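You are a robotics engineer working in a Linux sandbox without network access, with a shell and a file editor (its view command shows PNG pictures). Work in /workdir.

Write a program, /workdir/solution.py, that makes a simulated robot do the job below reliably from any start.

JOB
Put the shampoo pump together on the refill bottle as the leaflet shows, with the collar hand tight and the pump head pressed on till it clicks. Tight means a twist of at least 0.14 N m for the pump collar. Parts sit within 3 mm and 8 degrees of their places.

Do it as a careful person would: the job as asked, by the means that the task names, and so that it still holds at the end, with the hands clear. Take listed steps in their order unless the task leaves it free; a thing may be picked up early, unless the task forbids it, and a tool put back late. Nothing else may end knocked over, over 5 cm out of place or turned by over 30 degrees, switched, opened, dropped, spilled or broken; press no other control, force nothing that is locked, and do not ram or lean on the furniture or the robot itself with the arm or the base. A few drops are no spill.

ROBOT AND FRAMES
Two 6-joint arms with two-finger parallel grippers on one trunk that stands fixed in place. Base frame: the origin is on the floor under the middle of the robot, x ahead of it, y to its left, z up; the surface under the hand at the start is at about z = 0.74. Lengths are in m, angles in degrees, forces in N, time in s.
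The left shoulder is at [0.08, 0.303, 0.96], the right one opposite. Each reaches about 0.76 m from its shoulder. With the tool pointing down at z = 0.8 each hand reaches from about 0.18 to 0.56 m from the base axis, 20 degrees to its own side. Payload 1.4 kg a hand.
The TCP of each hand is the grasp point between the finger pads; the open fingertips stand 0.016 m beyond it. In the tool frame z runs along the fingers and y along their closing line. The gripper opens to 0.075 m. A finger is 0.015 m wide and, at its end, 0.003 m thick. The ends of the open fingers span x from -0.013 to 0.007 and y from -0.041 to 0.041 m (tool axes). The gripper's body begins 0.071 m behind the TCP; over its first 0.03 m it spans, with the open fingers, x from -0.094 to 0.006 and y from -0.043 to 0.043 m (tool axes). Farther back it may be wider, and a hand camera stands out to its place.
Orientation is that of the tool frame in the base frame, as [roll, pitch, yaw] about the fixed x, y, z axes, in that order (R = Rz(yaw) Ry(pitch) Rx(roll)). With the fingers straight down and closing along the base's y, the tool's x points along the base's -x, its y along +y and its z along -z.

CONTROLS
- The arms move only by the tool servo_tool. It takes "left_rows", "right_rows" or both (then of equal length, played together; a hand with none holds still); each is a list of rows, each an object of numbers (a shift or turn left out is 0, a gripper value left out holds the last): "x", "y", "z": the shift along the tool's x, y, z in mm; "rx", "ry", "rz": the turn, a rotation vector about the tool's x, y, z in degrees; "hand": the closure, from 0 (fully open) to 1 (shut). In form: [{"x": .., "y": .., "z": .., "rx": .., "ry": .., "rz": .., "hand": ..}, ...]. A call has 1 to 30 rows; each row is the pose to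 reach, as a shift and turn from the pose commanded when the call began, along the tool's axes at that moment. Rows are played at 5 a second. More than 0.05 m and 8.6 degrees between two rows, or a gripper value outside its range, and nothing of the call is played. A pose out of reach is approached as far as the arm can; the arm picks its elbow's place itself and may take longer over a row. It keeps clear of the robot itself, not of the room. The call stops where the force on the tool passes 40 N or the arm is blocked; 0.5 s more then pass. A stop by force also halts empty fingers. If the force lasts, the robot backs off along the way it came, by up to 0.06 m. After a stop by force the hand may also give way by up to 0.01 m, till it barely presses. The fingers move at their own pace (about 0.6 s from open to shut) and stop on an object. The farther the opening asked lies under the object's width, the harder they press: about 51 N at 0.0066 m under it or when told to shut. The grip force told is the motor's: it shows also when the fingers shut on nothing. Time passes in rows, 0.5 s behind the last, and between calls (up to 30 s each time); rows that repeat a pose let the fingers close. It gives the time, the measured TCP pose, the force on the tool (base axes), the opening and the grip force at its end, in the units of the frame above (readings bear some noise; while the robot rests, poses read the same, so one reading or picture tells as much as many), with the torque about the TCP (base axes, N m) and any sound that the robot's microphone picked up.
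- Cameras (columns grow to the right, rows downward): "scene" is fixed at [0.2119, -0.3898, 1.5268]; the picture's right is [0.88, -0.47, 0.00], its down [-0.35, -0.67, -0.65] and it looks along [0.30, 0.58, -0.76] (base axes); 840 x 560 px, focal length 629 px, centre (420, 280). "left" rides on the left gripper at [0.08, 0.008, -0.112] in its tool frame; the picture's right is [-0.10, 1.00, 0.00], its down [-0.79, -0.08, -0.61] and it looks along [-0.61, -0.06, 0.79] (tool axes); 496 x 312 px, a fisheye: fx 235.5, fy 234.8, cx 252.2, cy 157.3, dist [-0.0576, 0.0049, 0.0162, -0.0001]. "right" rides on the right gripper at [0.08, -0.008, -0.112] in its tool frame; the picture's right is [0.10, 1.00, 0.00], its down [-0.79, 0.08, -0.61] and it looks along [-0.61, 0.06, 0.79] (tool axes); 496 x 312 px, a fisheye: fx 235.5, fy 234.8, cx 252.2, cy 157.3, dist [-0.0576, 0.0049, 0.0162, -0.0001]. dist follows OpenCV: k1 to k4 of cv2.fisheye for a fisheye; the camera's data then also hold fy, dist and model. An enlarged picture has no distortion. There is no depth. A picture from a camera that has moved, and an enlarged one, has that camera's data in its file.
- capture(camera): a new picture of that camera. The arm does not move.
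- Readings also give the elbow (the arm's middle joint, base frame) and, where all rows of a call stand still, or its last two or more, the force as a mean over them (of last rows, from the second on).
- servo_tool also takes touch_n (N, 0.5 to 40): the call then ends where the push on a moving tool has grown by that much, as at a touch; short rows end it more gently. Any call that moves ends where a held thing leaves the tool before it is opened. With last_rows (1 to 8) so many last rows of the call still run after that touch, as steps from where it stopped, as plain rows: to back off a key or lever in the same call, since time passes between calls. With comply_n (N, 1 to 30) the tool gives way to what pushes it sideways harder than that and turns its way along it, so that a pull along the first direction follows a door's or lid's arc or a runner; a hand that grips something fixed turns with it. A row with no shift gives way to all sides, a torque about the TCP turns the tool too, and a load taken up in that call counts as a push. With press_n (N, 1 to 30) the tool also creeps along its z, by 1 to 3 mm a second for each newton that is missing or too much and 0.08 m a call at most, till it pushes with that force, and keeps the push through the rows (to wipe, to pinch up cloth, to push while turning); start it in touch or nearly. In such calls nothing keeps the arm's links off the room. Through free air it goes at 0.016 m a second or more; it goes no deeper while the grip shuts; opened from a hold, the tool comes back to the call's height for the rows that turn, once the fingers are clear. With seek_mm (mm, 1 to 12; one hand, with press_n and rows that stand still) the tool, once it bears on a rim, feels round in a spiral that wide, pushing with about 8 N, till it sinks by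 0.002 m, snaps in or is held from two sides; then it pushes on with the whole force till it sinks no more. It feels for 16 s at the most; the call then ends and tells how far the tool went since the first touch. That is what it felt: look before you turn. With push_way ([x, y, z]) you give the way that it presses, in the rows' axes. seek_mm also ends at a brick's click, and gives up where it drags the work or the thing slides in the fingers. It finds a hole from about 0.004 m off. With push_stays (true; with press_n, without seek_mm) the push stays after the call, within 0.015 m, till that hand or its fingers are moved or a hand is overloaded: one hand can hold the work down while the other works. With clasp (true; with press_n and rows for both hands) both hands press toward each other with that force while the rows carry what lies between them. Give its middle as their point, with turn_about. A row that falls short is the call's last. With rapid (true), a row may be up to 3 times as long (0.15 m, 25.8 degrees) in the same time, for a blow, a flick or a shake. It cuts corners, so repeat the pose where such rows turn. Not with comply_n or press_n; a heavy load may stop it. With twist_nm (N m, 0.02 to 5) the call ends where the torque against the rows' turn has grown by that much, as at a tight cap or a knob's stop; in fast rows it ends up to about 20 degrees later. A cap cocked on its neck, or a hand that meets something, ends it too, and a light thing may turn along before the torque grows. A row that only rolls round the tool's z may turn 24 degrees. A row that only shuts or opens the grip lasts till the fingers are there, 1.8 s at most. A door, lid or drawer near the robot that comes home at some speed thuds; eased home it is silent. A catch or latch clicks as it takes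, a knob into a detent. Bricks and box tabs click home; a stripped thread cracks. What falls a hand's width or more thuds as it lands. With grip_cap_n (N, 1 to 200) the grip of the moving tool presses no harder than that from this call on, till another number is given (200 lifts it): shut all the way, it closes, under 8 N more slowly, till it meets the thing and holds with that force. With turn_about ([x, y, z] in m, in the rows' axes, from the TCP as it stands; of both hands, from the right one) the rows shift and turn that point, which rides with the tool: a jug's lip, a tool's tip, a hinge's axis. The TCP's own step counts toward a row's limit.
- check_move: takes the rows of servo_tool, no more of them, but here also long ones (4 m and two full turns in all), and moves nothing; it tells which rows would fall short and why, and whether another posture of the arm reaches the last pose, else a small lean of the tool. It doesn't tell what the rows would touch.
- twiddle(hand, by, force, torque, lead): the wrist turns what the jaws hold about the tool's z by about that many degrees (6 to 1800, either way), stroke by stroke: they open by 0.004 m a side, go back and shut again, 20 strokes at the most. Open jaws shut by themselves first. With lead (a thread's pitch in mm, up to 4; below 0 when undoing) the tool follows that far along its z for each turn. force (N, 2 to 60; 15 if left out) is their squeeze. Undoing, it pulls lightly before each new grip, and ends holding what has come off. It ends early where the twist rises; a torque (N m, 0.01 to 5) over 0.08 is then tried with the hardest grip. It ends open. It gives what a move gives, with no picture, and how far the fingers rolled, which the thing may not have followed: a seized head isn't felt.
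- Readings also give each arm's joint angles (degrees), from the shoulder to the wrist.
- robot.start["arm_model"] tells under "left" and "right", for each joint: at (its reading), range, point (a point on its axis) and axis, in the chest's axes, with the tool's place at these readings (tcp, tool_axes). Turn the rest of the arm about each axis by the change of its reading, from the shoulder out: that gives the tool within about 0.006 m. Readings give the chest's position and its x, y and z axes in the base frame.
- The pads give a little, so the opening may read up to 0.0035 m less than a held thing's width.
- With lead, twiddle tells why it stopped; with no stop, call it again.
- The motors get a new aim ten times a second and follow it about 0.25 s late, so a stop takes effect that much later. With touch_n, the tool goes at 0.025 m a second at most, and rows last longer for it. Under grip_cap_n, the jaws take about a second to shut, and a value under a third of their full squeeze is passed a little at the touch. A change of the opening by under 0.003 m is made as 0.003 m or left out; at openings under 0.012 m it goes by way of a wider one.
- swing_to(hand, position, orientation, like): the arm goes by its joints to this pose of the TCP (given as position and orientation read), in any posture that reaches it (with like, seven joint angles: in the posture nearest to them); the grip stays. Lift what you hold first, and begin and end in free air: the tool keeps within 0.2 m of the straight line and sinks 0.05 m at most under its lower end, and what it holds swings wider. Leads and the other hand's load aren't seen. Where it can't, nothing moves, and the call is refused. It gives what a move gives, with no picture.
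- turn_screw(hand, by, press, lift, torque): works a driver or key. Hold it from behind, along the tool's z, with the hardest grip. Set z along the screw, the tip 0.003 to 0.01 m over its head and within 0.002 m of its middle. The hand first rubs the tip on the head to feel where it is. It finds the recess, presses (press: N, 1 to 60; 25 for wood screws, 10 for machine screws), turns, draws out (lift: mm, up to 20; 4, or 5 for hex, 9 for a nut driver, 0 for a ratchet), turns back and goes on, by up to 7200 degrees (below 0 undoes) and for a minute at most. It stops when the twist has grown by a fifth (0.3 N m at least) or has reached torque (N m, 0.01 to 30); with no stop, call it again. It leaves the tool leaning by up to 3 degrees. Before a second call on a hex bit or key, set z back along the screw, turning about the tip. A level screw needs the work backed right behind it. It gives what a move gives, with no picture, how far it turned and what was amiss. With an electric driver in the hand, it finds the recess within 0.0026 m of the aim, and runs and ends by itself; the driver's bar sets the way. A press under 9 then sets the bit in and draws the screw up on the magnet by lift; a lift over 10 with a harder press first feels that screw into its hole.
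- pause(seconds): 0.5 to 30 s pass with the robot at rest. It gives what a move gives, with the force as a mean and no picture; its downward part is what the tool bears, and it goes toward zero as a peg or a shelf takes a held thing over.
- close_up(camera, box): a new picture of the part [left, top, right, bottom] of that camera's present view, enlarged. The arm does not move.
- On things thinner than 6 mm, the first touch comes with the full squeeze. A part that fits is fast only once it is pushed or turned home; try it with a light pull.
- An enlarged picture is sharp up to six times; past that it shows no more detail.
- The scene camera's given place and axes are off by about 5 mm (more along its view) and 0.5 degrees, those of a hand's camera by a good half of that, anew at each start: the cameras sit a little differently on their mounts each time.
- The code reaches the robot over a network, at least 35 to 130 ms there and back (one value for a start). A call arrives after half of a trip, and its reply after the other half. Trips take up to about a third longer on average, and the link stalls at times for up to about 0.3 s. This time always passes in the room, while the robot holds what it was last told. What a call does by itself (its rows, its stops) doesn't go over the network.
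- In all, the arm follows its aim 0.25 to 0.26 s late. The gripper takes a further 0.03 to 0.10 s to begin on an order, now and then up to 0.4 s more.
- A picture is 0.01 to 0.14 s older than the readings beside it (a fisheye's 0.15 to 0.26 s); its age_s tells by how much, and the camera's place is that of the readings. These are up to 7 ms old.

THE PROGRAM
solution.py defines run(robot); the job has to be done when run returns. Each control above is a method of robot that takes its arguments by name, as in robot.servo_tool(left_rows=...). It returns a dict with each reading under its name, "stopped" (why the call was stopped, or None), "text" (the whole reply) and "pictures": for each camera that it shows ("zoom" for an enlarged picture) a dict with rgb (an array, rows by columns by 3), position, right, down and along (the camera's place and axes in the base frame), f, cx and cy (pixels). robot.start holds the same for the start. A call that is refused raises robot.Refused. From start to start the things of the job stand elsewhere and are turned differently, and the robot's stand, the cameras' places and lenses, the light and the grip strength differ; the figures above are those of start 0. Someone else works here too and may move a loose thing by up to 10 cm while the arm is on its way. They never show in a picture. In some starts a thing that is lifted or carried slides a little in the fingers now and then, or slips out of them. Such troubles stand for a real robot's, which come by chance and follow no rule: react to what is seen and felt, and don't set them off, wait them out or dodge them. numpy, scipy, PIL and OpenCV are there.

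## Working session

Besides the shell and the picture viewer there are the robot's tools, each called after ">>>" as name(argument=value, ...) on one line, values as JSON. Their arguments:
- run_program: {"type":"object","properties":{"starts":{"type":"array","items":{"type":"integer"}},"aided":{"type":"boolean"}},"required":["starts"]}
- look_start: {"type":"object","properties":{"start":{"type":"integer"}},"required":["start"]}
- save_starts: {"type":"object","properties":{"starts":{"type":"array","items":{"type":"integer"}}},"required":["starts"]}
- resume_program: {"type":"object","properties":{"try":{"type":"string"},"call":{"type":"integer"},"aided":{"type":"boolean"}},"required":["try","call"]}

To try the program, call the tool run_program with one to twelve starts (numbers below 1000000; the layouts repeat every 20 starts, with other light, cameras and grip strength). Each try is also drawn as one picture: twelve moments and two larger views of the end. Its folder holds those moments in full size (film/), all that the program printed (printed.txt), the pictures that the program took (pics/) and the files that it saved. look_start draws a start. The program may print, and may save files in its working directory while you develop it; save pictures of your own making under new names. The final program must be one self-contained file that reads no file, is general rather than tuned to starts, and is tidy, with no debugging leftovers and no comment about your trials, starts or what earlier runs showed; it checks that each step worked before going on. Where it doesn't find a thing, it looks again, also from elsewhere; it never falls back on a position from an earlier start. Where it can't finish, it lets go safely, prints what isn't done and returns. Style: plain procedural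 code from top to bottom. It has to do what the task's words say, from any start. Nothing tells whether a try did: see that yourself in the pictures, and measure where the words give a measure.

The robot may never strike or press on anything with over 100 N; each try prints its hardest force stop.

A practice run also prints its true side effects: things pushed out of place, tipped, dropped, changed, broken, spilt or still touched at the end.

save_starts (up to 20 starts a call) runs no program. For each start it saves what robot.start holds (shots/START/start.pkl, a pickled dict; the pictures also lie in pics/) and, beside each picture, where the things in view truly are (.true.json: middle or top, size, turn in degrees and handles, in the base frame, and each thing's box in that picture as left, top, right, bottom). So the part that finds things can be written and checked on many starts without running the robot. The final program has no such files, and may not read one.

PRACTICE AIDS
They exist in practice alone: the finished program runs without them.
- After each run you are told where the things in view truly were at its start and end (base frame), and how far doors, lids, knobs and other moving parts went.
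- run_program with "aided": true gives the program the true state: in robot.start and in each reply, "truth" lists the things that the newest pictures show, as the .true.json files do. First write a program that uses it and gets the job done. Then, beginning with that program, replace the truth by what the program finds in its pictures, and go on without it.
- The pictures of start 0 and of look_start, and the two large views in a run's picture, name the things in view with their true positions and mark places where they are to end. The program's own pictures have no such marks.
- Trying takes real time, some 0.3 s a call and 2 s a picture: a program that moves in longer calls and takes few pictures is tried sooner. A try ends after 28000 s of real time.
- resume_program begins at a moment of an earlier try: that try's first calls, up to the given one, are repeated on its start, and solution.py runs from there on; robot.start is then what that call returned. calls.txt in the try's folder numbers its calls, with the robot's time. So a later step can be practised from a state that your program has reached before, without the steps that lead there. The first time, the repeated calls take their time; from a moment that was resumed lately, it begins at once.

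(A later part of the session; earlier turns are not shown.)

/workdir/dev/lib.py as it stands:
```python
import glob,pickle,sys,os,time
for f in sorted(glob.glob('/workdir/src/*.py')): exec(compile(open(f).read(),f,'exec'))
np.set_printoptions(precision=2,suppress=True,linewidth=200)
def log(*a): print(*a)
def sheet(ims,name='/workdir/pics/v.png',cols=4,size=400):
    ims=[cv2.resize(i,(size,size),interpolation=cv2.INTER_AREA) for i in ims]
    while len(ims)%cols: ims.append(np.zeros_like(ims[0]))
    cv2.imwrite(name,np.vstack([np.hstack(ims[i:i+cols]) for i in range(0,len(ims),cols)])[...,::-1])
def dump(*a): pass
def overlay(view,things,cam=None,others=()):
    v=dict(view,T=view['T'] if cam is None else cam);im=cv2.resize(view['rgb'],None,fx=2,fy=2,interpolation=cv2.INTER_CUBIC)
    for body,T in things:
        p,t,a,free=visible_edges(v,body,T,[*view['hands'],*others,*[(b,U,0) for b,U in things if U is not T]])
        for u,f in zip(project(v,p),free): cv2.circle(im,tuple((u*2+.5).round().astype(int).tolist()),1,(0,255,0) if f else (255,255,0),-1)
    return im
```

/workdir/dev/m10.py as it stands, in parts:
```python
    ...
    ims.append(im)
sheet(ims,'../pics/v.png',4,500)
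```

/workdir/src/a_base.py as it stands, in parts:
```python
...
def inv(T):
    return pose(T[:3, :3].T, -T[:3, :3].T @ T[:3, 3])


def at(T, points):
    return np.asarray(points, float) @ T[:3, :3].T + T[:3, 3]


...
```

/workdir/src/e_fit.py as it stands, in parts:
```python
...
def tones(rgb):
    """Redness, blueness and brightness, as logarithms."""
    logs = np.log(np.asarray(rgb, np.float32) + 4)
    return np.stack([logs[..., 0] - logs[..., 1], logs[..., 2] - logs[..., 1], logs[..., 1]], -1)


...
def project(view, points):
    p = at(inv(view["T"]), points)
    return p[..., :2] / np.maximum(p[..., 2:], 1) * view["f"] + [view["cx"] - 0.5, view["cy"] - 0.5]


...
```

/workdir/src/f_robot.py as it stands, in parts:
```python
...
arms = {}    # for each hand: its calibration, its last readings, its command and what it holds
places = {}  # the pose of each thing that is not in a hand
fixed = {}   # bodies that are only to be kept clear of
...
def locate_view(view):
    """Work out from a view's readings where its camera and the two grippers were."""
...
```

>>> run_program(starts=[0,1,2,3,4,5,6,7,8,9], aided=true)

```text
start 0: the program ran to its end; ended at 57 s after 82 calls; force stops 0; side effects: none; picture: runs/009_start0/film.png
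truly, at the start (base frame, m): refill bottle middle [0.518, 0.146, 0.801], turned -103.0 degrees; neck seal middle [0.496, 0.26, 0.753], turned 87.0 degrees; pump barrel middle [0.58, 0.337, 0.759], turned -163.0 degrees; pump spring middle [0.511, 0.335, 0.763], turned 21.0 degrees; piston middle [0.471, -0.007, 0.773], turned -134.0 degrees; pump collar middle [0.505, -0.138, 0.766], turned 87.0 degrees; pump head middle [0.441, -0.161, 0.752], turned -112.0 degrees; valve board middle [0.515, 0.32, 0.78], turned -90.0 degrees; plunger board middle [0.523, -0.073, 0.748], turned -103.0 degrees
truly, at the end (base frame, m): refill bottle middle [0.518, 0.146, 0.801], turned -103.0 degrees; neck seal middle [0.496, 0.26, 0.753], turned 87.0 degrees; pump barrel middle [0.58, 0.337, 0.759], turned -163.0 degrees; valve ball middle [0.468, 0.438, 0.746], turned -165.0 degrees; pump spring middle [0.511, 0.335, 0.763], turned 21.0 degrees; piston middle [0.471, -0.007, 0.773], turned -134.0 degrees; pump collar middle [0.505, -0.138, 0.766], turned 87.0 degrees; pump head middle [0.441, -0.161, 0.752], turned -112.0 degrees; plunger board middle [0.523, -0.073, 0.748], turned -103.0 degrees; valve board middle [0.515, 0.32, 0.78], turned -90.0 degrees; shampoo pump leaflet middle [0.764, 0.02, 0.873], turned -96.0 degrees

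start 1: the program ran to its end; ended at 61 s after 82 calls; force stops 0; side effects: none; picture: runs/009_start1/film.png
truly, at the start (base frame, m): refill bottle middle [0.527, -0.008, 0.801], turned -68.0 degrees; neck seal middle [0.577, 0.255, 0.75], turned 115.0 degrees; pump barrel middle [0.447, 0.221, 0.761], turned -29.0 degrees; valve ball middle [0.463, 0.32, 0.746], turned -110.0 degrees; pump spring middle [0.508, 0.236, 0.763], turned -7.0 degrees; piston middle [0.568, -0.323, 0.748], turned -176.0 degrees; pump collar middle [0.568, -0.221, 0.766], turned 81.0 degrees; pump head middle [0.528, -0.147, 0.76], turned -36.0 degrees; plunger board middle [0.525, -0.202, 0.748], turned -94.0 degrees
truly, at the end (base frame, m): refill bottle middle [0.527, -0.008, 0.801], turned -68.0 degrees; neck seal middle [0.577, 0.255, 0.75], turned 115.0 degrees; pump barrel middle [0.447, 0.221, 0.761], turned -29.0 degrees; valve ball middle [0.463, 0.32, 0.746], turned -110.0 degrees; pump spring middle [0.508, 0.236, 0.763], turned -7.0 degrees; piston middle [0.568, -0.323, 0.748], turned -176.0 degrees; pump collar middle [0.568, -0.221, 0.766], turned 81.0 degrees; pump head middle [0.528, -0.147, 0.76], turned -36.0 degrees; plunger board middle [0.525, -0.202, 0.748], turned -94.0 degrees; valve board middle [0.513, 0.159, 0.78], turned -85.0 degrees; shampoo pump leaflet middle [0.784, 0.026, 0.873], turned -93.0 degrees

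start 2: the program ran to its end; ended at 54 s after 82 calls; force stops 0; side effects: none; picture: runs/009_start2/film.png
truly, at the start (base frame, m): refill bottle middle [0.51, 0.134, 0.801], turned -100.0 degrees; neck seal middle [0.563, 0.378, 0.753], turned -23.0 degrees; pump barrel middle [0.474, 0.208, 0.751], turned 80.0 degrees; valve ball middle [0.429, 0.33, 0.746], turned -141.0 degrees; pump spring middle [0.515, 0.364, 0.763], turned -13.0 degrees; piston middle [0.437, -0.017, 0.773], turned -1.0 degrees; pump collar middle [0.594, -0.086, 0.764], turned -118.0 degrees; pump head middle [0.463, -0.119, 0.76], turned 115.0 degrees
truly, at the end (base frame, m): refill bottle middle [0.51, 0.134, 0.801], turned -100.0 degrees; neck seal middle [0.563, 0.378, 0.753], turned -23.0 degrees; pump barrel middle [0.474, 0.208, 0.751], turned 80.0 degrees; valve ball middle [0.429, 0.33, 0.746], turned -141.0 degrees; pump spring middle [0.515, 0.364, 0.763], turned -13.0 degrees; piston middle [0.437, -0.017, 0.773], turned -1.0 degrees; pump collar middle [0.594, -0.086, 0.764], turned -118.0 degrees; pump head middle [0.463, -0.119, 0.76], turned 115.0 degrees; plunger board middle [0.51, -0.07, 0.748], turned -89.0 degrees; valve board middle [0.515, 0.32, 0.78], turned -90.0 degrees

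start 3: the program ran to its end; ended at 55 s after 82 calls; force stops 0; side effects: none; picture: runs/009_start3/film.png
truly, at the start (base frame, m): refill bottle middle [0.508, 0.17, 0.801], turned -77.0 degrees; neck seal middle [0.443, 0.34, 0.753], turned -94.0 degrees; pump barrel middle [0.59, 0.421, 0.755], turned 64.0 degrees; valve ball middle [0.482, 0.495, 0.746], turned 47.0 degrees; pump spring middle [0.542, 0.472, 0.749], turned -1.0 degrees; piston middle [0.57, -0.026, 0.773], turned 110.0 degrees; pump collar middle [0.491, -0.059, 0.766], turned -10.0 degrees; pump head middle [0.459, 0.044, 0.76], turned -26.0 degrees; valve board middle [0.515, 0.37, 0.78], turned -90.0 degrees
truly, at the end (base frame, m): refill bottle middle [0.508, 0.17, 0.801], turned -77.0 degrees; neck seal middle [0.443, 0.34, 0.753], turned -94.0 degrees; pump barrel middle [0.59, 0.421, 0.755], turned 64.0 degrees; valve ball middle [0.482, 0.495, 0.746], turned 47.0 degrees; pump spring middle [0.542, 0.472, 0.749], turned -1.0 degrees; piston middle [0.57, -0.026, 0.773], turned 110.0 degrees; pump collar middle [0.491, -0.059, 0.766], turned -10.0 degrees; pump head middle [0.459, 0.044, 0.76], turned -26.0 degrees; valve board middle [0.515, 0.37, 0.78], turned -90.0 degrees; plunger board middle [0.515, -0.005, 0.748], turned -90.0 degrees; tape measure middle [0.85, -0.32, 0.773], turned -65.0 degrees

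start 4: the program ran to its end; ended at 53 s after 82 calls; force stops 0; side effects: none; picture: runs/009_start4/film.png
truly, at the start (base frame, m): refill bottle middle [0.522, 0.06, 0.801], turned -95.0 degrees; neck seal middle [0.512, 0.2, 0.753], turned 0.0 degrees; pump barrel middle [0.627, 0.231, 0.751], turned -38.0 degrees; valve ball middle [0.48, 0.295, 0.754], turned 83.0 degrees; pump spring middle [0.428, 0.222, 0.755], turned -15.0 degrees; piston middle [0.573, -0.097, 0.773], turned -84.0 degrees; pump collar middle [0.464, -0.197, 0.763], turned 166.0 degrees; pump head middle [0.495, -0.133, 0.76], turned -170.0 degrees; valve board middle [0.515, 0.27, 0.78], turned -90.0 degrees; plunger board middle [0.518, -0.102, 0.748], turned -90.0 degrees
truly, at the end (base frame, m): refill bottle middle [0.522, 0.06, 0.801], turned -95.0 degrees; neck seal middle [0.512, 0.2, 0.753], turned 0.0 degrees; pump barrel middle [0.627, 0.231, 0.751], turned -38.0 degrees; valve ball middle [0.48, 0.295, 0.754], turned 83.0 degrees; pump spring middle [0.428, 0.222, 0.755], turned -15.0 degrees; piston middle [0.573, -0.097, 0.773], turned -84.0 degrees; pump collar middle [0.464, -0.197, 0.763], turned 166.0 degrees; pump head middle [0.495, -0.133, 0.76], turned -170.0 degrees; plunger board middle [0.518, -0.102, 0.748], turned -90.0 degrees; valve board middle [0.515, 0.27, 0.78], turned -90.0 degrees

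start 5: the program ran to its end; ended at 54 s after 82 calls; force stops 0; side effects: none; picture: runs/009_start5/film.png
truly, at the start (base frame, m): refill bottle middle [0.541, 0.098, 0.801], turned -77.0 degrees; neck seal middle [0.443, 0.235, 0.753], turned -134.0 degrees; pump barrel middle [0.539, 0.262, 0.759], turned -89.0 degrees; valve ball middle [0.457, 0.4, 0.746], turned 128.0 degrees; pump spring middle [0.586, 0.356, 0.763], turned 53.0 degrees; piston middle [0.451, -0.04, 0.773], turned 3.0 degrees; pump collar middle [0.529, -0.19, 0.766], turned -126.0 degrees; pump head middle [0.523, -0.059, 0.76], turned 118.0 degrees; valve board middle [0.518, 0.283, 0.78], turned -90.0 degrees; plunger board middle [0.509, -0.121, 0.748], turned -99.0 degrees
truly, at the end (base frame, m): refill bottle middle [0.541, 0.098, 0.801], turned -77.0 degrees; neck seal middle [0.443, 0.235, 0.753], turned -134.0 degrees; pump barrel middle [0.539, 0.262, 0.759], turned -89.0 degrees; valve ball middle [0.457, 0.4, 0.746], turned 128.0 degrees; pump spring middle [0.586, 0.356, 0.763], turned 53.0 degrees; piston middle [0.451, -0.04, 0.773], turned 3.0 degrees; pump collar middle [0.529, -0.19, 0.766], turned -126.0 degrees; pump head middle [0.523, -0.059, 0.76], turned 118.0 degrees; plunger board middle [0.509, -0.121, 0.748], turned -99.0 degrees; valve board middle [0.518, 0.283, 0.78], turned -90.0 degrees; shampoo pump leaflet middle [0.74, 0.058, 0.873], turned -93.0 degrees

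start 6: the program ran to its end; ended at 53 s after 82 calls; force stops 0; side effects: none; picture: runs/009_start6/film.png
truly, at the start (base frame, m): refill bottle middle [0.5, 0.042, 0.801], turned -106.0 degrees; neck seal middle [0.556, 0.18, 0.753], turned 109.0 degrees; pump barrel middle [0.566, 0.26, 0.759], turned -58.0 degrees; valve ball middle [0.46, 0.387, 0.746], turned -179.0 degrees; pump spring middle [0.567, 0.311, 0.763], turned -113.0 degrees; piston middle [0.567, -0.247, 0.765], turned 162.0 degrees; pump collar middle [0.427, -0.122, 0.763], turned -6.0 degrees; pump head middle [0.582, -0.082, 0.76], turned -14.0 degrees; valve board middle [0.552, 0.233, 0.78], turned -83.0 degrees; plunger board middle [0.515, -0.155, 0.748], turned -90.0 degrees
truly, at the end (base frame, m): refill bottle middle [0.5, 0.042, 0.801], turned -106.0 degrees; neck seal middle [0.556, 0.18, 0.753], turned 109.0 degrees; pump barrel middle [0.566, 0.26, 0.759], turned -58.0 degrees; valve ball middle [0.46, 0.387, 0.746], turned -179.0 degrees; pump spring middle [0.567, 0.311, 0.763], turned -113.0 degrees; piston middle [0.567, -0.247, 0.765], turned 162.0 degrees; pump collar middle [0.427, -0.122, 0.763], turned -6.0 degrees; pump head middle [0.582, -0.082, 0.76], turned -14.0 degrees; plunger board middle [0.515, -0.155, 0.748], turned -90.0 degrees; valve board middle [0.552, 0.233, 0.78], turned -83.0 degrees; shampoo pump leaflet middle [0.773, 0.059, 0.873], turned -94.0 degrees

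start 7: the program ran to its end; ended at 56 s after 82 calls; force stops 0; side effects: none; picture: runs/009_start7/film.png
truly, at the start (base frame, m): refill bottle middle [0.501, 0.165, 0.801], turned -109.0 degrees; neck seal middle [0.43, 0.286, 0.75], turned 168.0 degrees; pump barrel middle [0.536, 0.4, 0.76], turned 75.0 degrees; valve ball middle [0.367, 0.339, 0.746], turned -40.0 degrees; pump spring middle [0.605, 0.318, 0.749], turned -78.0 degrees; piston middle [0.453, -0.094, 0.773], turned -104.0 degrees; pump collar middle [0.511, -0.113, 0.766], turned 111.0 degrees; pump head middle [0.591, 0.004, 0.76], turned 161.0 degrees; valve board middle [0.512, 0.313, 0.78], turned -87.0 degrees
truly, at the end (base frame, m): refill bottle middle [0.501, 0.165, 0.801], turned -109.0 degrees; neck seal middle [0.43, 0.286, 0.75], turned 168.0 degrees; pump barrel middle [0.536, 0.4, 0.76], turned 75.0 degrees; valve ball middle [0.367, 0.339, 0.746], turned -40.0 degrees; pump spring middle [0.605, 0.318, 0.749], turned -78.0 degrees; piston middle [0.453, -0.094, 0.773], turned -104.0 degrees; pump collar middle [0.511, -0.113, 0.766], turned 111.0 degrees; pump head middle [0.591, 0.004, 0.76], turned 161.0 degrees; plunger board middle [0.523, -0.044, 0.748], turned -94.0 degrees; valve board middle [0.512, 0.313, 0.78], turned -87.0 degrees

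start 8: the program ran to its end; ended at 56 s after 82 calls; force stops 0; side effects: none; picture: runs/009_start8/film.png
truly, at the start (base frame, m): refill bottle middle [0.516, 0.117, 0.801], turned -96.0 degrees; neck seal middle [0.437, 0.197, 0.746], turned 12.0 degrees; pump barrel middle [0.519, 0.259, 0.759], turned -58.0 degrees; valve ball middle [0.501, 0.383, 0.746], turned 112.0 degrees; pump spring middle [0.468, 0.276, 0.757], turned -115.0 degrees; piston middle [0.439, -0.15, 0.773], turned -86.0 degrees; pump collar middle [0.572, -0.034, 0.763], turned 179.0 degrees; pump head middle [0.489, -0.193, 0.76], turned -71.0 degrees; valve board middle [0.533, 0.263, 0.78], turned -95.0 degrees; plunger board middle [0.506, -0.11, 0.748], turned -86.0 degrees
truly, at the end (base frame, m): refill bottle middle [0.516, 0.117, 0.801], turned -96.0 degrees; neck seal middle [0.437, 0.197, 0.746], turned 12.0 degrees; pump barrel middle [0.519, 0.259, 0.759], turned -58.0 degrees; valve ball middle [0.501, 0.383, 0.746], turned 112.0 degrees; pump spring middle [0.468, 0.276, 0.757], turned -115.0 degrees; piston middle [0.439, -0.15, 0.773], turned -86.0 degrees; pump collar middle [0.572, -0.034, 0.763], turned 179.0 degrees; pump head middle [0.489, -0.193, 0.76], turned -71.0 degrees; plunger board middle [0.506, -0.11, 0.748], turned -86.0 degrees; valve board middle [0.533, 0.263, 0.78], turned -95.0 degrees; shampoo pump leaflet middle [0.764, 0.016, 0.873], turned -98.0 degrees

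start 9: the program ran to its end; ended at 52 s after 82 calls; force stops 0; side effects: none; picture: runs/009_start9/film.png
truly, at the start (base frame, m): refill bottle middle [0.527, -0.042, 0.801], turned -100.0 degrees; neck seal middle [0.537, 0.243, 0.753], turned -133.0 degrees; pump barrel middle [0.495, 0.106, 0.759], turned -152.0 degrees; piston middle [0.473, -0.282, 0.773], turned -152.0 degrees; pump collar middle [0.571, -0.272, 0.764], turned 81.0 degrees; pump head middle [0.452, -0.131, 0.76], turned 158.0 degrees; plunger board middle [0.501, -0.199, 0.748], turned -82.0 degrees
truly, at the end (base frame, m): refill bottle middle [0.527, -0.042, 0.801], turned -100.0 degrees; neck seal middle [0.537, 0.243, 0.753], turned -133.0 degrees; pump barrel middle [0.495, 0.106, 0.759], turned -152.0 degrees; valve ball middle [0.41, 0.322, 0.746], turned -83.0 degrees; pump spring middle [0.594, 0.258, 0.763], turned -109.0 degrees; piston middle [0.473, -0.282, 0.773], turned -152.0 degrees; pump collar middle [0.571, -0.272, 0.764], turned 81.0 degrees; pump head middle [0.452, -0.131, 0.76], turned 158.0 degrees; plunger board middle [0.501, -0.199, 0.748], turned -82.0 degrees; valve board middle [0.537, 0.18, 0.78], turned -84.0 degrees; shampoo pump leaflet middle [0.756, -0.152, 0.873], turned -80.0 degrees
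```

```bash
cd /workdir; grep -h real runs/009_*/log.txt
```

```text
82 56s real 294.21 cpu 7.86
82 60s real 315.51 cpu 7.88
82 54s real 291.07 cpu 8.24
82 54s real 284.45 cpu 8.17
82 53s real 269.67 cpu 9.44
82 54s real 280.40 cpu 7.86
82 53s real 277.20 cpu 7.22
82 55s real 304.84 cpu 10.94
82 55s real 286.74 cpu 7.77
82 52s real 281.73 cpu 8.49
```

>>> run_program(starts=[10,11,12,13,14,15,16,17,18,19], aided=true)

```text
start 10: the program ran to its end; ended at 53 s after 82 calls; force stops 0; side effects: none; picture: runs/010_start10/film.png
truly, at the start (base frame, m): refill bottle middle [0.506, 0.051, 0.801], turned -58.0 degrees; neck seal middle [0.581, 0.336, 0.753], turned 35.0 degrees; pump barrel middle [0.511, 0.236, 0.763], turned -120.0 degrees; valve ball middle [0.369, 0.294, 0.746], turned -178.0 degrees; pump spring middle [0.509, 0.333, 0.763], turned 11.0 degrees; piston middle [0.558, -0.118, 0.773], turned 128.0 degrees; pump collar middle [0.539, -0.191, 0.764], turned 74.0 degrees; pump head middle [0.437, -0.062, 0.76], turned -134.0 degrees; valve board middle [0.515, 0.27, 0.78], turned -90.0 degrees
truly, at the end (base frame, m): refill bottle middle [0.506, 0.051, 0.801], turned -58.0 degrees; neck seal middle [0.581, 0.336, 0.753], turned 35.0 degrees; pump barrel middle [0.511, 0.236, 0.763], turned -120.0 degrees; valve ball middle [0.369, 0.294, 0.746], turned -178.0 degrees; pump spring middle [0.509, 0.333, 0.763], turned 11.0 degrees; piston middle [0.558, -0.118, 0.773], turned 128.0 degrees; pump collar middle [0.539, -0.191, 0.764], turned 74.0 degrees; pump head middle [0.437, -0.062, 0.76], turned -134.0 degrees; plunger board middle [0.51, -0.099, 0.748], turned -96.0 degrees; valve board middle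 [0.515, 0.27, 0.78], turned -90.0 degrees; shampoo pump leaflet middle [0.784, 0.039, 0.873], turned -95.0 degrees

start 11: the program ran to its end; ended at 56 s after 82 calls; force stops 0; side effects: none; picture: runs/010_start11/film.png
truly, at the start (base frame, m): refill bottle middle [0.518, -0.011, 0.801], turned -87.0 degrees; neck seal middle [0.494, 0.141, 0.753], turned -107.0 degrees; pump barrel middle [0.545, 0.238, 0.759], turned -68.0 degrees; valve ball middle [0.432, 0.314, 0.746], turned 45.0 degrees; pump spring middle [0.442, 0.097, 0.763], turned -74.0 degrees; piston middle [0.471, -0.274, 0.748], turned 174.0 degrees; pump collar middle [0.529, -0.187, 0.766], turned 100.0 degrees; pump head middle [0.58, -0.321, 0.752], turned -150.0 degrees; valve board middle [0.515, 0.17, 0.78], turned -90.0 degrees; plunger board middle [0.512, -0.161, 0.748], turned -96.0 degrees
truly, at the end (base frame, m): refill bottle middle [0.518, -0.011, 0.801], turned -87.0 degrees; neck seal middle [0.494, 0.141, 0.753], turned -107.0 degrees; pump barrel middle [0.545, 0.238, 0.759], turned -68.0 degrees; pump spring middle [0.442, 0.097, 0.763], turned -74.0 degrees; piston middle [0.471, -0.274, 0.748], turned 174.0 degrees; pump collar middle [0.529, -0.187, 0.766], turned 100.0 degrees; pump head middle [0.58, -0.321, 0.752], turned -150.0 degrees; plunger board middle [0.512, -0.161, 0.748], turned -96.0 degrees; valve board middle [0.515, 0.17, 0.78], turned -90.0 degrees

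start 12: the program ran to its end; ended at 54 s after 82 calls; force stops 0; side effects: none; picture: runs/010_start12/film.png
truly, at the start (base frame, m): refill bottle middle [0.524, 0.055, 0.801], turned -60.0 degrees; neck seal middle [0.515, 0.157, 0.753], turned -58.0 degrees; pump barrel middle [0.55, 0.302, 0.755], turned 134.0 degrees; pump spring middle [0.595, 0.278, 0.763], turned -175.0 degrees; piston middle [0.599, -0.072, 0.765], turned 58.0 degrees; pump collar middle [0.46, -0.253, 0.762], turned 180.0 degrees; pump head middle [0.513, -0.096, 0.76], turned 22.0 degrees; plunger board middle [0.506, -0.152, 0.748], turned -87.0 degrees; valve board middle [0.529, 0.215, 0.78], turned -92.0 degrees
truly, at the end (base frame, m): refill bottle middle [0.524, 0.055, 0.801], turned -60.0 degrees; neck seal middle [0.515, 0.157, 0.753], turned -58.0 degrees; pump barrel middle [0.55, 0.302, 0.755], turned 134.0 degrees; valve ball middle [0.409, 0.226, 0.746], turned -93.0 degrees; pump spring middle [0.595, 0.278, 0.763], turned -175.0 degrees; piston middle [0.599, -0.072, 0.765], turned 58.0 degrees; pump collar middle [0.46, -0.253, 0.762], turned 180.0 degrees; pump head middle [0.513, -0.096, 0.76], turned 22.0 degrees; plunger board middle [0.506, -0.152, 0.748], turned -87.0 degrees; valve board middle [0.529, 0.215, 0.78], turned -92.0 degrees; shampoo pump leaflet middle [0.779, -0.106, 0.873], turned -92.0 degrees

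start 13: the program ran to its end; ended at 52 s after 82 calls; force stops 0; side effects: none; picture: runs/010_start13/film.png
truly, at the start (base frame, m): refill bottle middle [0.516, 0.012, 0.801], turned -75.0 degrees; neck seal middle [0.562, 0.268, 0.745], turned -91.0 degrees; pump barrel middle [0.541, 0.055, 0.751], turned 99.0 degrees; valve ball middle [0.5, 0.173, 0.754], turned 147.0 degrees; pump spring middle [0.465, 0.141, 0.763], turned -58.0 degrees; piston middle [0.465, -0.294, 0.773], turned -48.0 degrees; pump collar middle [0.596, -0.194, 0.763], turned -72.0 degrees; pump head middle [0.477, -0.182, 0.76], turned -51.0 degrees; valve board middle [0.514, 0.157, 0.78], turned -96.0 degrees; plunger board middle [0.505, -0.236, 0.748], turned -96.0 degrees
truly, at the end (base frame, m): refill bottle middle [0.516, 0.012, 0.801], turned -75.0 degrees; neck seal middle [0.562, 0.268, 0.745], turned -91.0 degrees; pump barrel middle [0.541, 0.055, 0.751], turned 99.0 degrees; valve ball middle [0.5, 0.173, 0.754], turned 147.0 degrees; pump spring middle [0.465, 0.141, 0.763], turned -58.0 degrees; piston middle [0.465, -0.294, 0.773], turned -48.0 degrees; pump collar middle [0.596, -0.194, 0.763], turned -72.0 degrees; pump head middle [0.477, -0.182, 0.76], turned -51.0 degrees; plunger board middle [0.505, -0.236, 0.748], turned -96.0 degrees; valve board middle [0.514, 0.157, 0.78], turned -96.0 degrees; shampoo pump leaflet middle [0.768, -0.121, 0.873], turned -83.0 degrees

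start 14: the program ran to its end; ended at 54 s after 82 calls; force stops 0; side effects: none; picture: runs/010_start14/film.png
truly, at the start (base frame, m): refill bottle middle [0.523, -0.063, 0.801], turned -84.0 degrees; neck seal middle [0.456, 0.116, 0.753], turned 83.0 degrees; pump barrel middle [0.592, 0.066, 0.751], turned 142.0 degrees; valve ball middle [0.483, 0.195, 0.754], turned -113.0 degrees; pump spring middle [0.509, 0.238, 0.763], turned -94.0 degrees; piston middle [0.564, -0.204, 0.773], turned 141.0 degrees; pump collar middle [0.511, -0.285, 0.766], turned 98.0 degrees; pump head middle [0.502, -0.2, 0.76], turned 49.0 degrees
truly, at the end (base frame, m): refill bottle middle [0.523, -0.063, 0.801], turned -84.0 degrees; neck seal middle [0.456, 0.116, 0.753], turned 83.0 degrees; pump barrel middle [0.592, 0.066, 0.751], turned 142.0 degrees; valve ball middle [0.483, 0.195, 0.754], turned -113.0 degrees; pump spring middle [0.509, 0.238, 0.763], turned -94.0 degrees; piston middle [0.564, -0.204, 0.773], turned 141.0 degrees; pump collar middle [0.511, -0.285, 0.766], turned 98.0 degrees; pump head middle [0.502, -0.2, 0.76], turned 49.0 degrees; plunger board middle [0.521, -0.207, 0.748], turned -81.0 degrees; valve board middle [0.515, 0.17, 0.78], turned -90.0 degrees

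start 15: the program ran to its end; ended at 53 s after 82 calls; force stops 0; side effects: none; picture: runs/010_start15/film.png
truly, at the start (base frame, m): refill bottle middle [0.52, 0.043, 0.801], turned -50.0 degrees; neck seal middle [0.496, 0.143, 0.753], turned -165.0 degrees; pump barrel middle [0.461, 0.208, 0.76], turned -135.0 degrees; valve ball middle [0.418, 0.351, 0.746], turned -56.0 degrees; pump spring middle [0.53, 0.317, 0.755], turned -157.0 degrees; piston middle [0.449, -0.187, 0.773], turned -19.0 degrees; pump collar middle [0.481, -0.104, 0.766], turned 122.0 degrees; pump head middle [0.461, -0.26, 0.751], turned -70.0 degrees; valve board middle [0.515, 0.22, 0.78], turned -90.0 degrees; plunger board middle [0.515, -0.155, 0.748], turned -90.0 degrees
truly, at the end (base frame, m): refill bottle middle [0.52, 0.043, 0.801], turned -50.0 degrees; neck seal middle [0.496, 0.143, 0.753], turned -165.0 degrees; pump barrel middle [0.461, 0.208, 0.76], turned -135.0 degrees; valve ball middle [0.418, 0.351, 0.746], turned -56.0 degrees; pump spring middle [0.53, 0.317, 0.755], turned -157.0 degrees; piston middle [0.449, -0.187, 0.773], turned -19.0 degrees; pump collar middle [0.481, -0.104, 0.766], turned 122.0 degrees; pump head middle [0.461, -0.26, 0.751], turned -70.0 degrees; plunger board middle [0.515, -0.155, 0.748], turned -90.0 degrees; valve board middle [0.515, 0.22, 0.78], turned -90.0 degrees; shampoo pump leaflet middle [0.75, 0.027, 0.873], turned -80.0 degrees

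start 16: the program ran to its end; ended at 60 s after 82 calls; force stops 0; side effects: none; picture: runs/010_start16/film.png
truly, at the start (base frame, m): refill bottle middle [0.532, 0.034, 0.801], turned -83.0 degrees; neck seal middle [0.426, 0.204, 0.745], turned -90.0 degrees; pump barrel middle [0.564, 0.291, 0.759], turned -38.0 degrees; pump spring middle [0.494, 0.14, 0.763], turned -104.0 degrees; piston middle [0.451, -0.23, 0.773], turned 40.0 degrees; pump collar middle [0.548, -0.249, 0.763], turned -14.0 degrees; pump head middle [0.479, -0.098, 0.76], turned -102.0 degrees; valve board middle [0.528, 0.207, 0.78], turned -86.0 degrees; plunger board middle [0.515, -0.155, 0.748], turned -90.0 degrees
truly, at the end (base frame, m): refill bottle middle [0.532, 0.034, 0.801], turned -83.0 degrees; neck seal middle [0.426, 0.204, 0.745], turned -90.0 degrees; pump barrel middle [0.564, 0.291, 0.759], turned -38.0 degrees; valve ball middle [0.495, 0.334, 0.746], turned 122.0 degrees; pump spring middle [0.494, 0.14, 0.763], turned -104.0 degrees; piston middle [0.451, -0.23, 0.773], turned 40.0 degrees; pump collar middle [0.548, -0.249, 0.763], turned -14.0 degrees; pump head middle [0.479, -0.098, 0.76], turned -102.0 degrees; plunger board middle [0.515, -0.155, 0.748], turned -90.0 degrees; valve board middle [0.528, 0.207, 0.78], turned -86.0 degrees; shampoo pump leaflet middle [0.753, 0.084, 0.873], turned -86.0 degrees

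start 17: the program ran to its end; ended at 54 s after 82 calls; force stops 0; side effects: none; picture: runs/010_start17/film.png
truly, at the start (base frame, m): refill bottle middle [0.54, 0.058, 0.801], turned -108.0 degrees; neck seal middle [0.495, 0.142, 0.753], turned 51.0 degrees; pump barrel middle [0.558, 0.312, 0.758], turned 29.0 degrees; valve ball middle [0.391, 0.333, 0.746], turned 123.0 degrees; pump spring middle [0.431, 0.181, 0.755], turned 92.0 degrees; piston middle [0.46, -0.233, 0.773], turned 72.0 degrees; pump collar middle [0.57, -0.079, 0.766], turned -125.0 degrees; pump head middle [0.509, -0.111, 0.76], turned 95.0 degrees; valve board middle [0.523, 0.222, 0.78], turned -86.0 degrees; plunger board middle [0.515, -0.155, 0.748], turned -90.0 degrees
truly, at the end (base frame, m): refill bottle middle [0.54, 0.058, 0.801], turned -108.0 degrees; neck seal middle [0.495, 0.142, 0.753], turned 51.0 degrees; pump barrel middle [0.558, 0.312, 0.758], turned 29.0 degrees; valve ball middle [0.391, 0.333, 0.746], turned 123.0 degrees; pump spring middle [0.431, 0.181, 0.755], turned 92.0 degrees; piston middle [0.46, -0.233, 0.773], turned 72.0 degrees; pump collar middle [0.57, -0.079, 0.766], turned -125.0 degrees; pump head middle [0.509, -0.111, 0.76], turned 95.0 degrees; plunger board middle [0.515, -0.155, 0.748], turned -90.0 degrees; valve board middle [0.523, 0.222, 0.78], turned -86.0 degrees; shampoo pump leaflet middle [0.77, 0.021, 0.873], turned -102.0 degrees

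start 18: the program ran to its end; ended at 53 s after 82 calls; force stops 0; side effects: none; picture: runs/010_start18/film.png
truly, at the start (base frame, m): refill bottle middle [0.529, 0.012, 0.801], turned -90.0 degrees; neck seal middle [0.428, 0.159, 0.75], turned -121.0 degrees; pump barrel middle [0.558, 0.237, 0.759], turned -41.0 degrees; valve ball middle [0.503, 0.287, 0.746], turned -92.0 degrees; pump spring middle [0.45, 0.107, 0.763], turned -60.0 degrees; piston middle [0.519, -0.268, 0.773], turned 12.0 degrees; pump collar middle [0.439, -0.203, 0.766], turned 77.0 degrees; pump head middle [0.583, -0.124, 0.752], turned -174.0 degrees; valve board middle [0.515, 0.17, 0.78], turned -90.0 degrees; plunger board middle [0.515, -0.211, 0.748], turned -77.0 degrees
truly, at the end (base frame, m): refill bottle middle [0.529, 0.012, 0.801], turned -90.0 degrees; neck seal middle [0.428, 0.159, 0.75], turned -121.0 degrees; pump barrel middle [0.558, 0.237, 0.759], turned -41.0 degrees; pump spring middle [0.45, 0.107, 0.763], turned -60.0 degrees; piston middle [0.519, -0.268, 0.773], turned 12.0 degrees; pump collar middle [0.439, -0.203, 0.766], turned 77.0 degrees; pump head middle [0.583, -0.124, 0.752], turned -174.0 degrees; plunger board middle [0.515, -0.211, 0.748], turned -77.0 degrees; valve board middle [0.515, 0.17, 0.78], turned -90.0 degrees; shampoo pump leaflet middle [0.777, -0.031, 0.873], turned -81.0 degrees

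start 19: the program ran to its end; ended at 57 s after 82 calls; force stops 0; side effects: none; picture: runs/010_start19/film.png
truly, at the start (base frame, m): refill bottle middle [0.515, 0.089, 0.801], turned -54.0 degrees; neck seal middle [0.457, 0.205, 0.753], turned 33.0 degrees; pump barrel middle [0.542, 0.344, 0.76], turned -126.0 degrees; valve ball middle [0.443, 0.431, 0.746], turned 125.0 degrees; pump spring middle [0.576, 0.214, 0.763], turned -150.0 degrees; piston middle [0.578, -0.094, 0.773], turned -69.0 degrees; pump collar middle [0.48, -0.201, 0.763], turned 155.0 degrees; pump head middle [0.461, -0.05, 0.76], turned -125.0 degrees; valve board middle [0.526, 0.27, 0.78], turned -92.0 degrees
truly, at the end (base frame, m): refill bottle middle [0.515, 0.089, 0.801], turned -54.0 degrees; neck seal middle [0.457, 0.205, 0.753], turned 33.0 degrees; pump barrel middle [0.542, 0.344, 0.76], turned -126.0 degrees; valve ball middle [0.443, 0.431, 0.746], turned 125.0 degrees; pump spring middle [0.576, 0.214, 0.763], turned -150.0 degrees; piston middle [0.578, -0.094, 0.773], turned -69.0 degrees; pump collar middle [0.48, -0.201, 0.763], turned 155.0 degrees; pump head middle [0.461, -0.05, 0.76], turned -125.0 degrees; plunger board middle [0.516, -0.11, 0.748], turned -92.0 degrees; valve board middle [0.526, 0.27, 0.78], turned -92.0 degrees
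```

```bash
cd /workdir; mkdir -p data; for k in $(seq 0 19); do d=$(ls -d runs/009_start$k runs/010_start$k 2>/dev/null); mv $d/survey.pkl data/survey$k.pkl; mv $d/left_tips.pkl data/left_tips$k.pkl;  mv $d/right_tips.pkl data/right_tips$k.pkl; done; grep -h "calibration" runs/009_*/log.txt runs/010_*/log.txt | sed 's/\[[ 0-9]*\]//' | cut -c1-260
```

```text
82 56s calibration 559  0.16 [-1.46 -0.24 -0.48  1.97  1.24 -0.53  0.19 -0.03 -0.57 -0.22 -0.51  0.02  3.97 -1.4  -1.62  0.24 -0.09  0.  ] [ 1.23 -0.29 -0.33 -4.25 -1.5  -2.23 -0.05 -0.07  0.07 -0.05 -0.42 -0.01 -3.97  1.4   1.62  0.14  0.08  0.  ] 0.08
82 60s calibration 519  0.17 [ 0.76  0.01 -0.36 -2.27 -0.87  2.5   0.31 -0.13 -0.56 -0.26  0.18  0.   -0.43  0.32  0.04  0.07 -0.05 -0.  ] [ 0.14 -0.19 -0.26 -0.23  2.72  0.67 -0.2  -0.14  0.14 -0.23 -0.05  0.05  0.43 -0.32 -0.04 -0.08  0.04  0.  ] 0.07
82 54s calibration 434  0.19 [ 1.21 -0.31 -0.64 -2.84  0.57 -2.26  0.08 -0.28 -0.29  0.21 -0.33  0.12 -2.56 -1.97  0.38 -0.01  0.24 -0.  ] [-0.29  0.16 -0.31  0.89  2.54  1.27 -0.35 -0.12  0.03 -0.16 -0.03  0.05  2.55  1.97 -0.38 -0.08 -0.24 -0.  ] 0.08
82 54s calibration 631  0.18 [ 0.41 -0.02 -0.85 -3.25 -1.97 -0.97  0.13 -0.26 -0.18 -0.31 -0.04  0.1  -0.86  2.16  0.41  0.03  0.13 -0.  ] [-1.01  0.15 -0.52 -1.19 -1.15  1.26 -0.07  0.03 -0.11 -0.08  0.04  0.01  0.85 -2.15 -0.41 -0.12 -0.12 -0.  ] 0.08
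82 53s calibration 402  0.16 [ 0.21 -0.21 -0.19  0.9   1.56  0.46  0.03 -0.51 -2.2  -0.12 -0.15  0.15  0.04 -1.98  0.62 -0.03 -0.18 -0.  ] [ 0.83 -0.38 -0.83  0.82  1.84  1.74 -0.24 -0.12  0.08 -0.21 -0.13  0.06 -0.04  1.98 -0.62 -0.12  0.17  0.  ] 0.09
82 54s calibration 575  0.15 [-0.41 -0.04 -0.44  1.03  0.17  0.04  0.04 -0.04 -0.36 -0.43 -0.32  0.01  1.88 -0.03 -1.01  0.03  0.1   0.  ] [ 0.61  0.18 -0.1  -1.38  0.38  1.07 -0.36 -0.03  0.29 -0.3  -0.16  0.02 -1.88  0.03  1.01  0.21 -0.1   0.  ] 0.08
82 53s calibration 474  0.18 [ 0.86  0.14 -0.93 -0.74 -1.54 -2.3   0.31 -0.07 -0.42 -0.07 -0.22  0.06 -3.69  2.58  0.42 -0.04  0.06 -0.  ] [-1.51  0.13 -0.03  2.85 -1.43  4.77 -0.1  -0.18 -0.05 -0.13 -0.01  0.13  3.68 -2.58 -0.42 -0.05 -0.06 -0.  ] 0.06
82 55s calibration 566  0.18 [-0.15 -0.18 -0.32 -0.46  0.55 -0.75  0.2  -0.1  -0.56 -0.31  0.02  0.04  0.82 -1.02 -0.07  0.09 -0.09  0.  ] [ 0.36 -0.16 -0.51 -1.4  -0.82 -4.   -0.23 -0.06  0.39  0.11  0.02 -0.04 -0.82  1.02  0.07 -0.08  0.09  0.  ] 0.08
82 55s calibration 502  0.15 [-0.95 -0.14 -0.59  1.88 -2.7  -1.    0.3  -0.2  -0.57 -0.    0.07  0.08  2.33  0.7  -0.98  0.19 -0.13  0.  ] [ 0.37 -0.37 -0.52  0.07  0.25 -0.17 -0.18  0.14 -0.26 -0.15 -0.09 -0.05 -2.34 -0.7   0.98  0.04  0.13  0.  ] 0.07
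82 52s calibration 509  0.15 [-0.27  0.19 -0.1   1.58 -3.69 -1.79  0.13 -0.26 -0.38 -0.13 -0.25  0.11 -1.59  3.59  0.28 -0.03 -0.25  0.  ] [-1.24  0.08 -0.86  4.4  -2.39  1.16  0.04  0.1   0.07 -0.52 -0.27 -0.01  1.59 -3.59 -0.28 -0.04  0.25 -0.  ] 0.08
82 52s calibration 400  0.17 [ 1.85  0.22 -0.64 -1.22  1.33  0.46  0.19 -0.14 -0.16 -0.1   0.13  0.04 -4.56 -2.49  0.51 -0.3  -0.1  -0.  ] [-1.11 -0.15  0.25  3.58  1.13 -2.51 -0.02 -0.14  0.23  0.1  -0.16  0.    4.56  2.49 -0.51  0.18  0.1  -0.  ] 0.07
82 56s calibration 470  0.15 [-0.37 -0.69 -0.43  1.68  0.22  1.51  0.38 -0.18 -0.4  -0.03 -0.19  0.03  1.53  0.46 -0.57  0.13  0.22  0.  ] [ 0.55  0.07 -0.77 -0.24 -0.19 -1.37  0.07 -0.02 -0.11  0.03  0.07 -0.02 -1.53 -0.46  0.57  0.   -0.23  0.  ] 0.07
82 54s calibration 561  0.17 [ 2.   -0.33 -0.57 -3.26  1.76 -1.73  0.22 -0.05 -0.22  0.18 -0.22  0.04 -4.46 -1.93  0.29 -0.07 -0.09 -0.  ] [-1.16 -0.42 -0.34  2.54  0.99  0.33 -0.16  0.09 -0.   -0.09  0.17 -0.02  4.46  1.93 -0.29  0.    0.08 -0.  ] 0.08
82 52s calibration 472  0.16 [-0.08  0.83 -0.24  1.02 -1.66  2.29  0.19 -0.12 -0.22 -0.23 -0.12  0.   -0.06  1.1  -1.13  0.12 -0.41  0.  ] [-0.22 -0.13  0.57  1.22  0.52  1.25 -0.13 -0.06  0.04 -0.34 -0.22  0.04  0.04 -1.1   1.13  0.14  0.41 -0.  ] 0.07
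82 54s calibration 428  0.15 [ 0.23 -0.27 -0.34 -0.2  -2.76  2.37 -0.14 -0.13 -0.69 -0.14  0.1  -0.   -2.02  1.27 -0.09  0.17 -0.09 -0.  ] [-0.96 -0.5   0.24  2.48 -0.24 -1.46 -0.27 -0.16 -0.06  0.15  0.04  0.02  2.01 -1.27  0.09 -0.14  0.09 -0.  ] 0.07
82 52s calibration 515  0.16 [ 0.64  0.77 -0.85  2.61  1.12  0.01  0.26 -0.16 -0.23 -0.08  0.09  0.05 -1.26 -1.89  0.45 -0.17 -0.44 -0.  ] [-0.28 -0.61  0.08  2.4   0.4  -2.06  0.08  0.02  0.12 -0.21 -0.33 -0.04  1.26  1.89 -0.46  0.07  0.45 -0.  ] 0.07
82 59s calibration 437  0.17 [ 0.97 -0.41 -0.26  2.91  2.38 -1.36 -0.07 -0.13 -0.03 -0.02  0.01  0.06 -0.58 -5.04 -0.02 -0.24 -0.01 -0.  ] [ 0.59 -0.33 -0.29  4.61  3.24 -1.19  0.19 -0.08 -0.01 -0.38  0.21  0.01  0.58  5.04  0.02  0.25  0.01  0.  ] 0.07
82 53s calibration 515  0.16 [-0.44 -0.1  -0.48  2.77  0.76  0.66  0.18 -0.29 -0.29 -0.22 -0.05  0.08  1.97 -0.4   0.36 -0.09  0.34  0.  ] [ 1.11  0.06 -0.62  0.86  2.35  6.26 -0.32  0.11 -0.    0.09 -0.58  0.06 -1.99  0.39 -0.36  0.01 -0.34  0.  ] 0.07
82 53s calibration 492  0.17 [-0.59 -0.   -0.94  1.45 -1.96  0.7   0.23 -0.3  -0.44 -0.13 -0.02  0.08  1.55  3.36 -0.8   0.08  0.02  0.  ] [ 0.18  0.04 -0.65  0.22 -0.34  2.57  0.07  0.12  0.24 -0.1   0.03  0.   -1.55 -3.36  0.8   0.12 -0.01  0.  ] 0.07
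82 57s calibration 453  0.16 [-0.63  0.58 -0.64  1.98 -1.22 -0.52  0.   -0.2  -0.33  0.05 -0.28  0.07  1.2  -0.29 -0.49  0.12 -0.1   0.  ] [ 0.23  0.33 -0.56  0.23 -0.67 -1.53 -0.41 -0.02  0.06  0.02 -0.1  -0.02 -1.2   0.29  0.49 -0.01  0.09  0.  ] 0.07
```

```bash
cd /workdir/dev; cat >> lib.py <<'E'
NAMES={'bottle':'refill bottle','seal':'neck seal','barrel':'pump barrel','ball':'valve ball','spring':'pump spring','piston':'piston','collar':'pump collar','head':'pump head','valve board':'valve board','plunger board':'plunger board'}
def load(k):
    d=pickle.load(open(f'/workdir/data/survey{k}.pkl','rb'))
    arms.clear();arms.update(d['arms']);places.clear();fixed.clear()
    for v in d['views']: v['rgb']=cv2.imdecode(v['rgb'],1);locate_view(v)
    return d
E
cat > s3.py <<'E'
from lib import *
ims=[]
gy,gx=np.meshgrid(np.arange(560,-420,-2.),np.arange(800,260,-2.));P=np.stack([gx,gy,gx*0+745],-1)
for k in range(0,20,2):
    d=load(k);A=[]
    for v in d['views']:
        u=project(v,P).astype(np.float32);t=tones(v['rgb'])-v['table']
        im=cv2.remap(t.astype(np.float32),u,None,cv2.INTER_LINEAR,borderValue=(np.nan,)*3);im[at(inv(v['T']),P)[...,2]<1]=np.nan;A.append(im)
    m=np.nanmedian(A,0)
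    a=np.clip(np.exp(np.stack([m[...,2]+m[...,0]+.28,m[...,2],m[...,2]+m[...,1]-.38],-1))*140,0,255)
    b=np.clip(128-(m[...,0]+.65*m[...,1])*800,0,255)[...,None].repeat(3,2)
    for s in d['spots']:
        if 735<s[2]<1100: cv2.circle(a,(int((560-s[1])/2),int((800-s[0])/2)),1,(0,0,255) if s[2]>770 else (0,255,0),-1)
    ims.append(np.nan_to_num(np.hstack([a,b])).astype(np.uint8))
cv2.imwrite('../pics/v.png',np.vstack([np.hstack(ims[i:i+2]) for i in range(0,10,2)])[...,::-1])
E
python3 s3.py 2>&1 | grep -v Warn
```

```text
  m=np.nanmedian(A,0)
```

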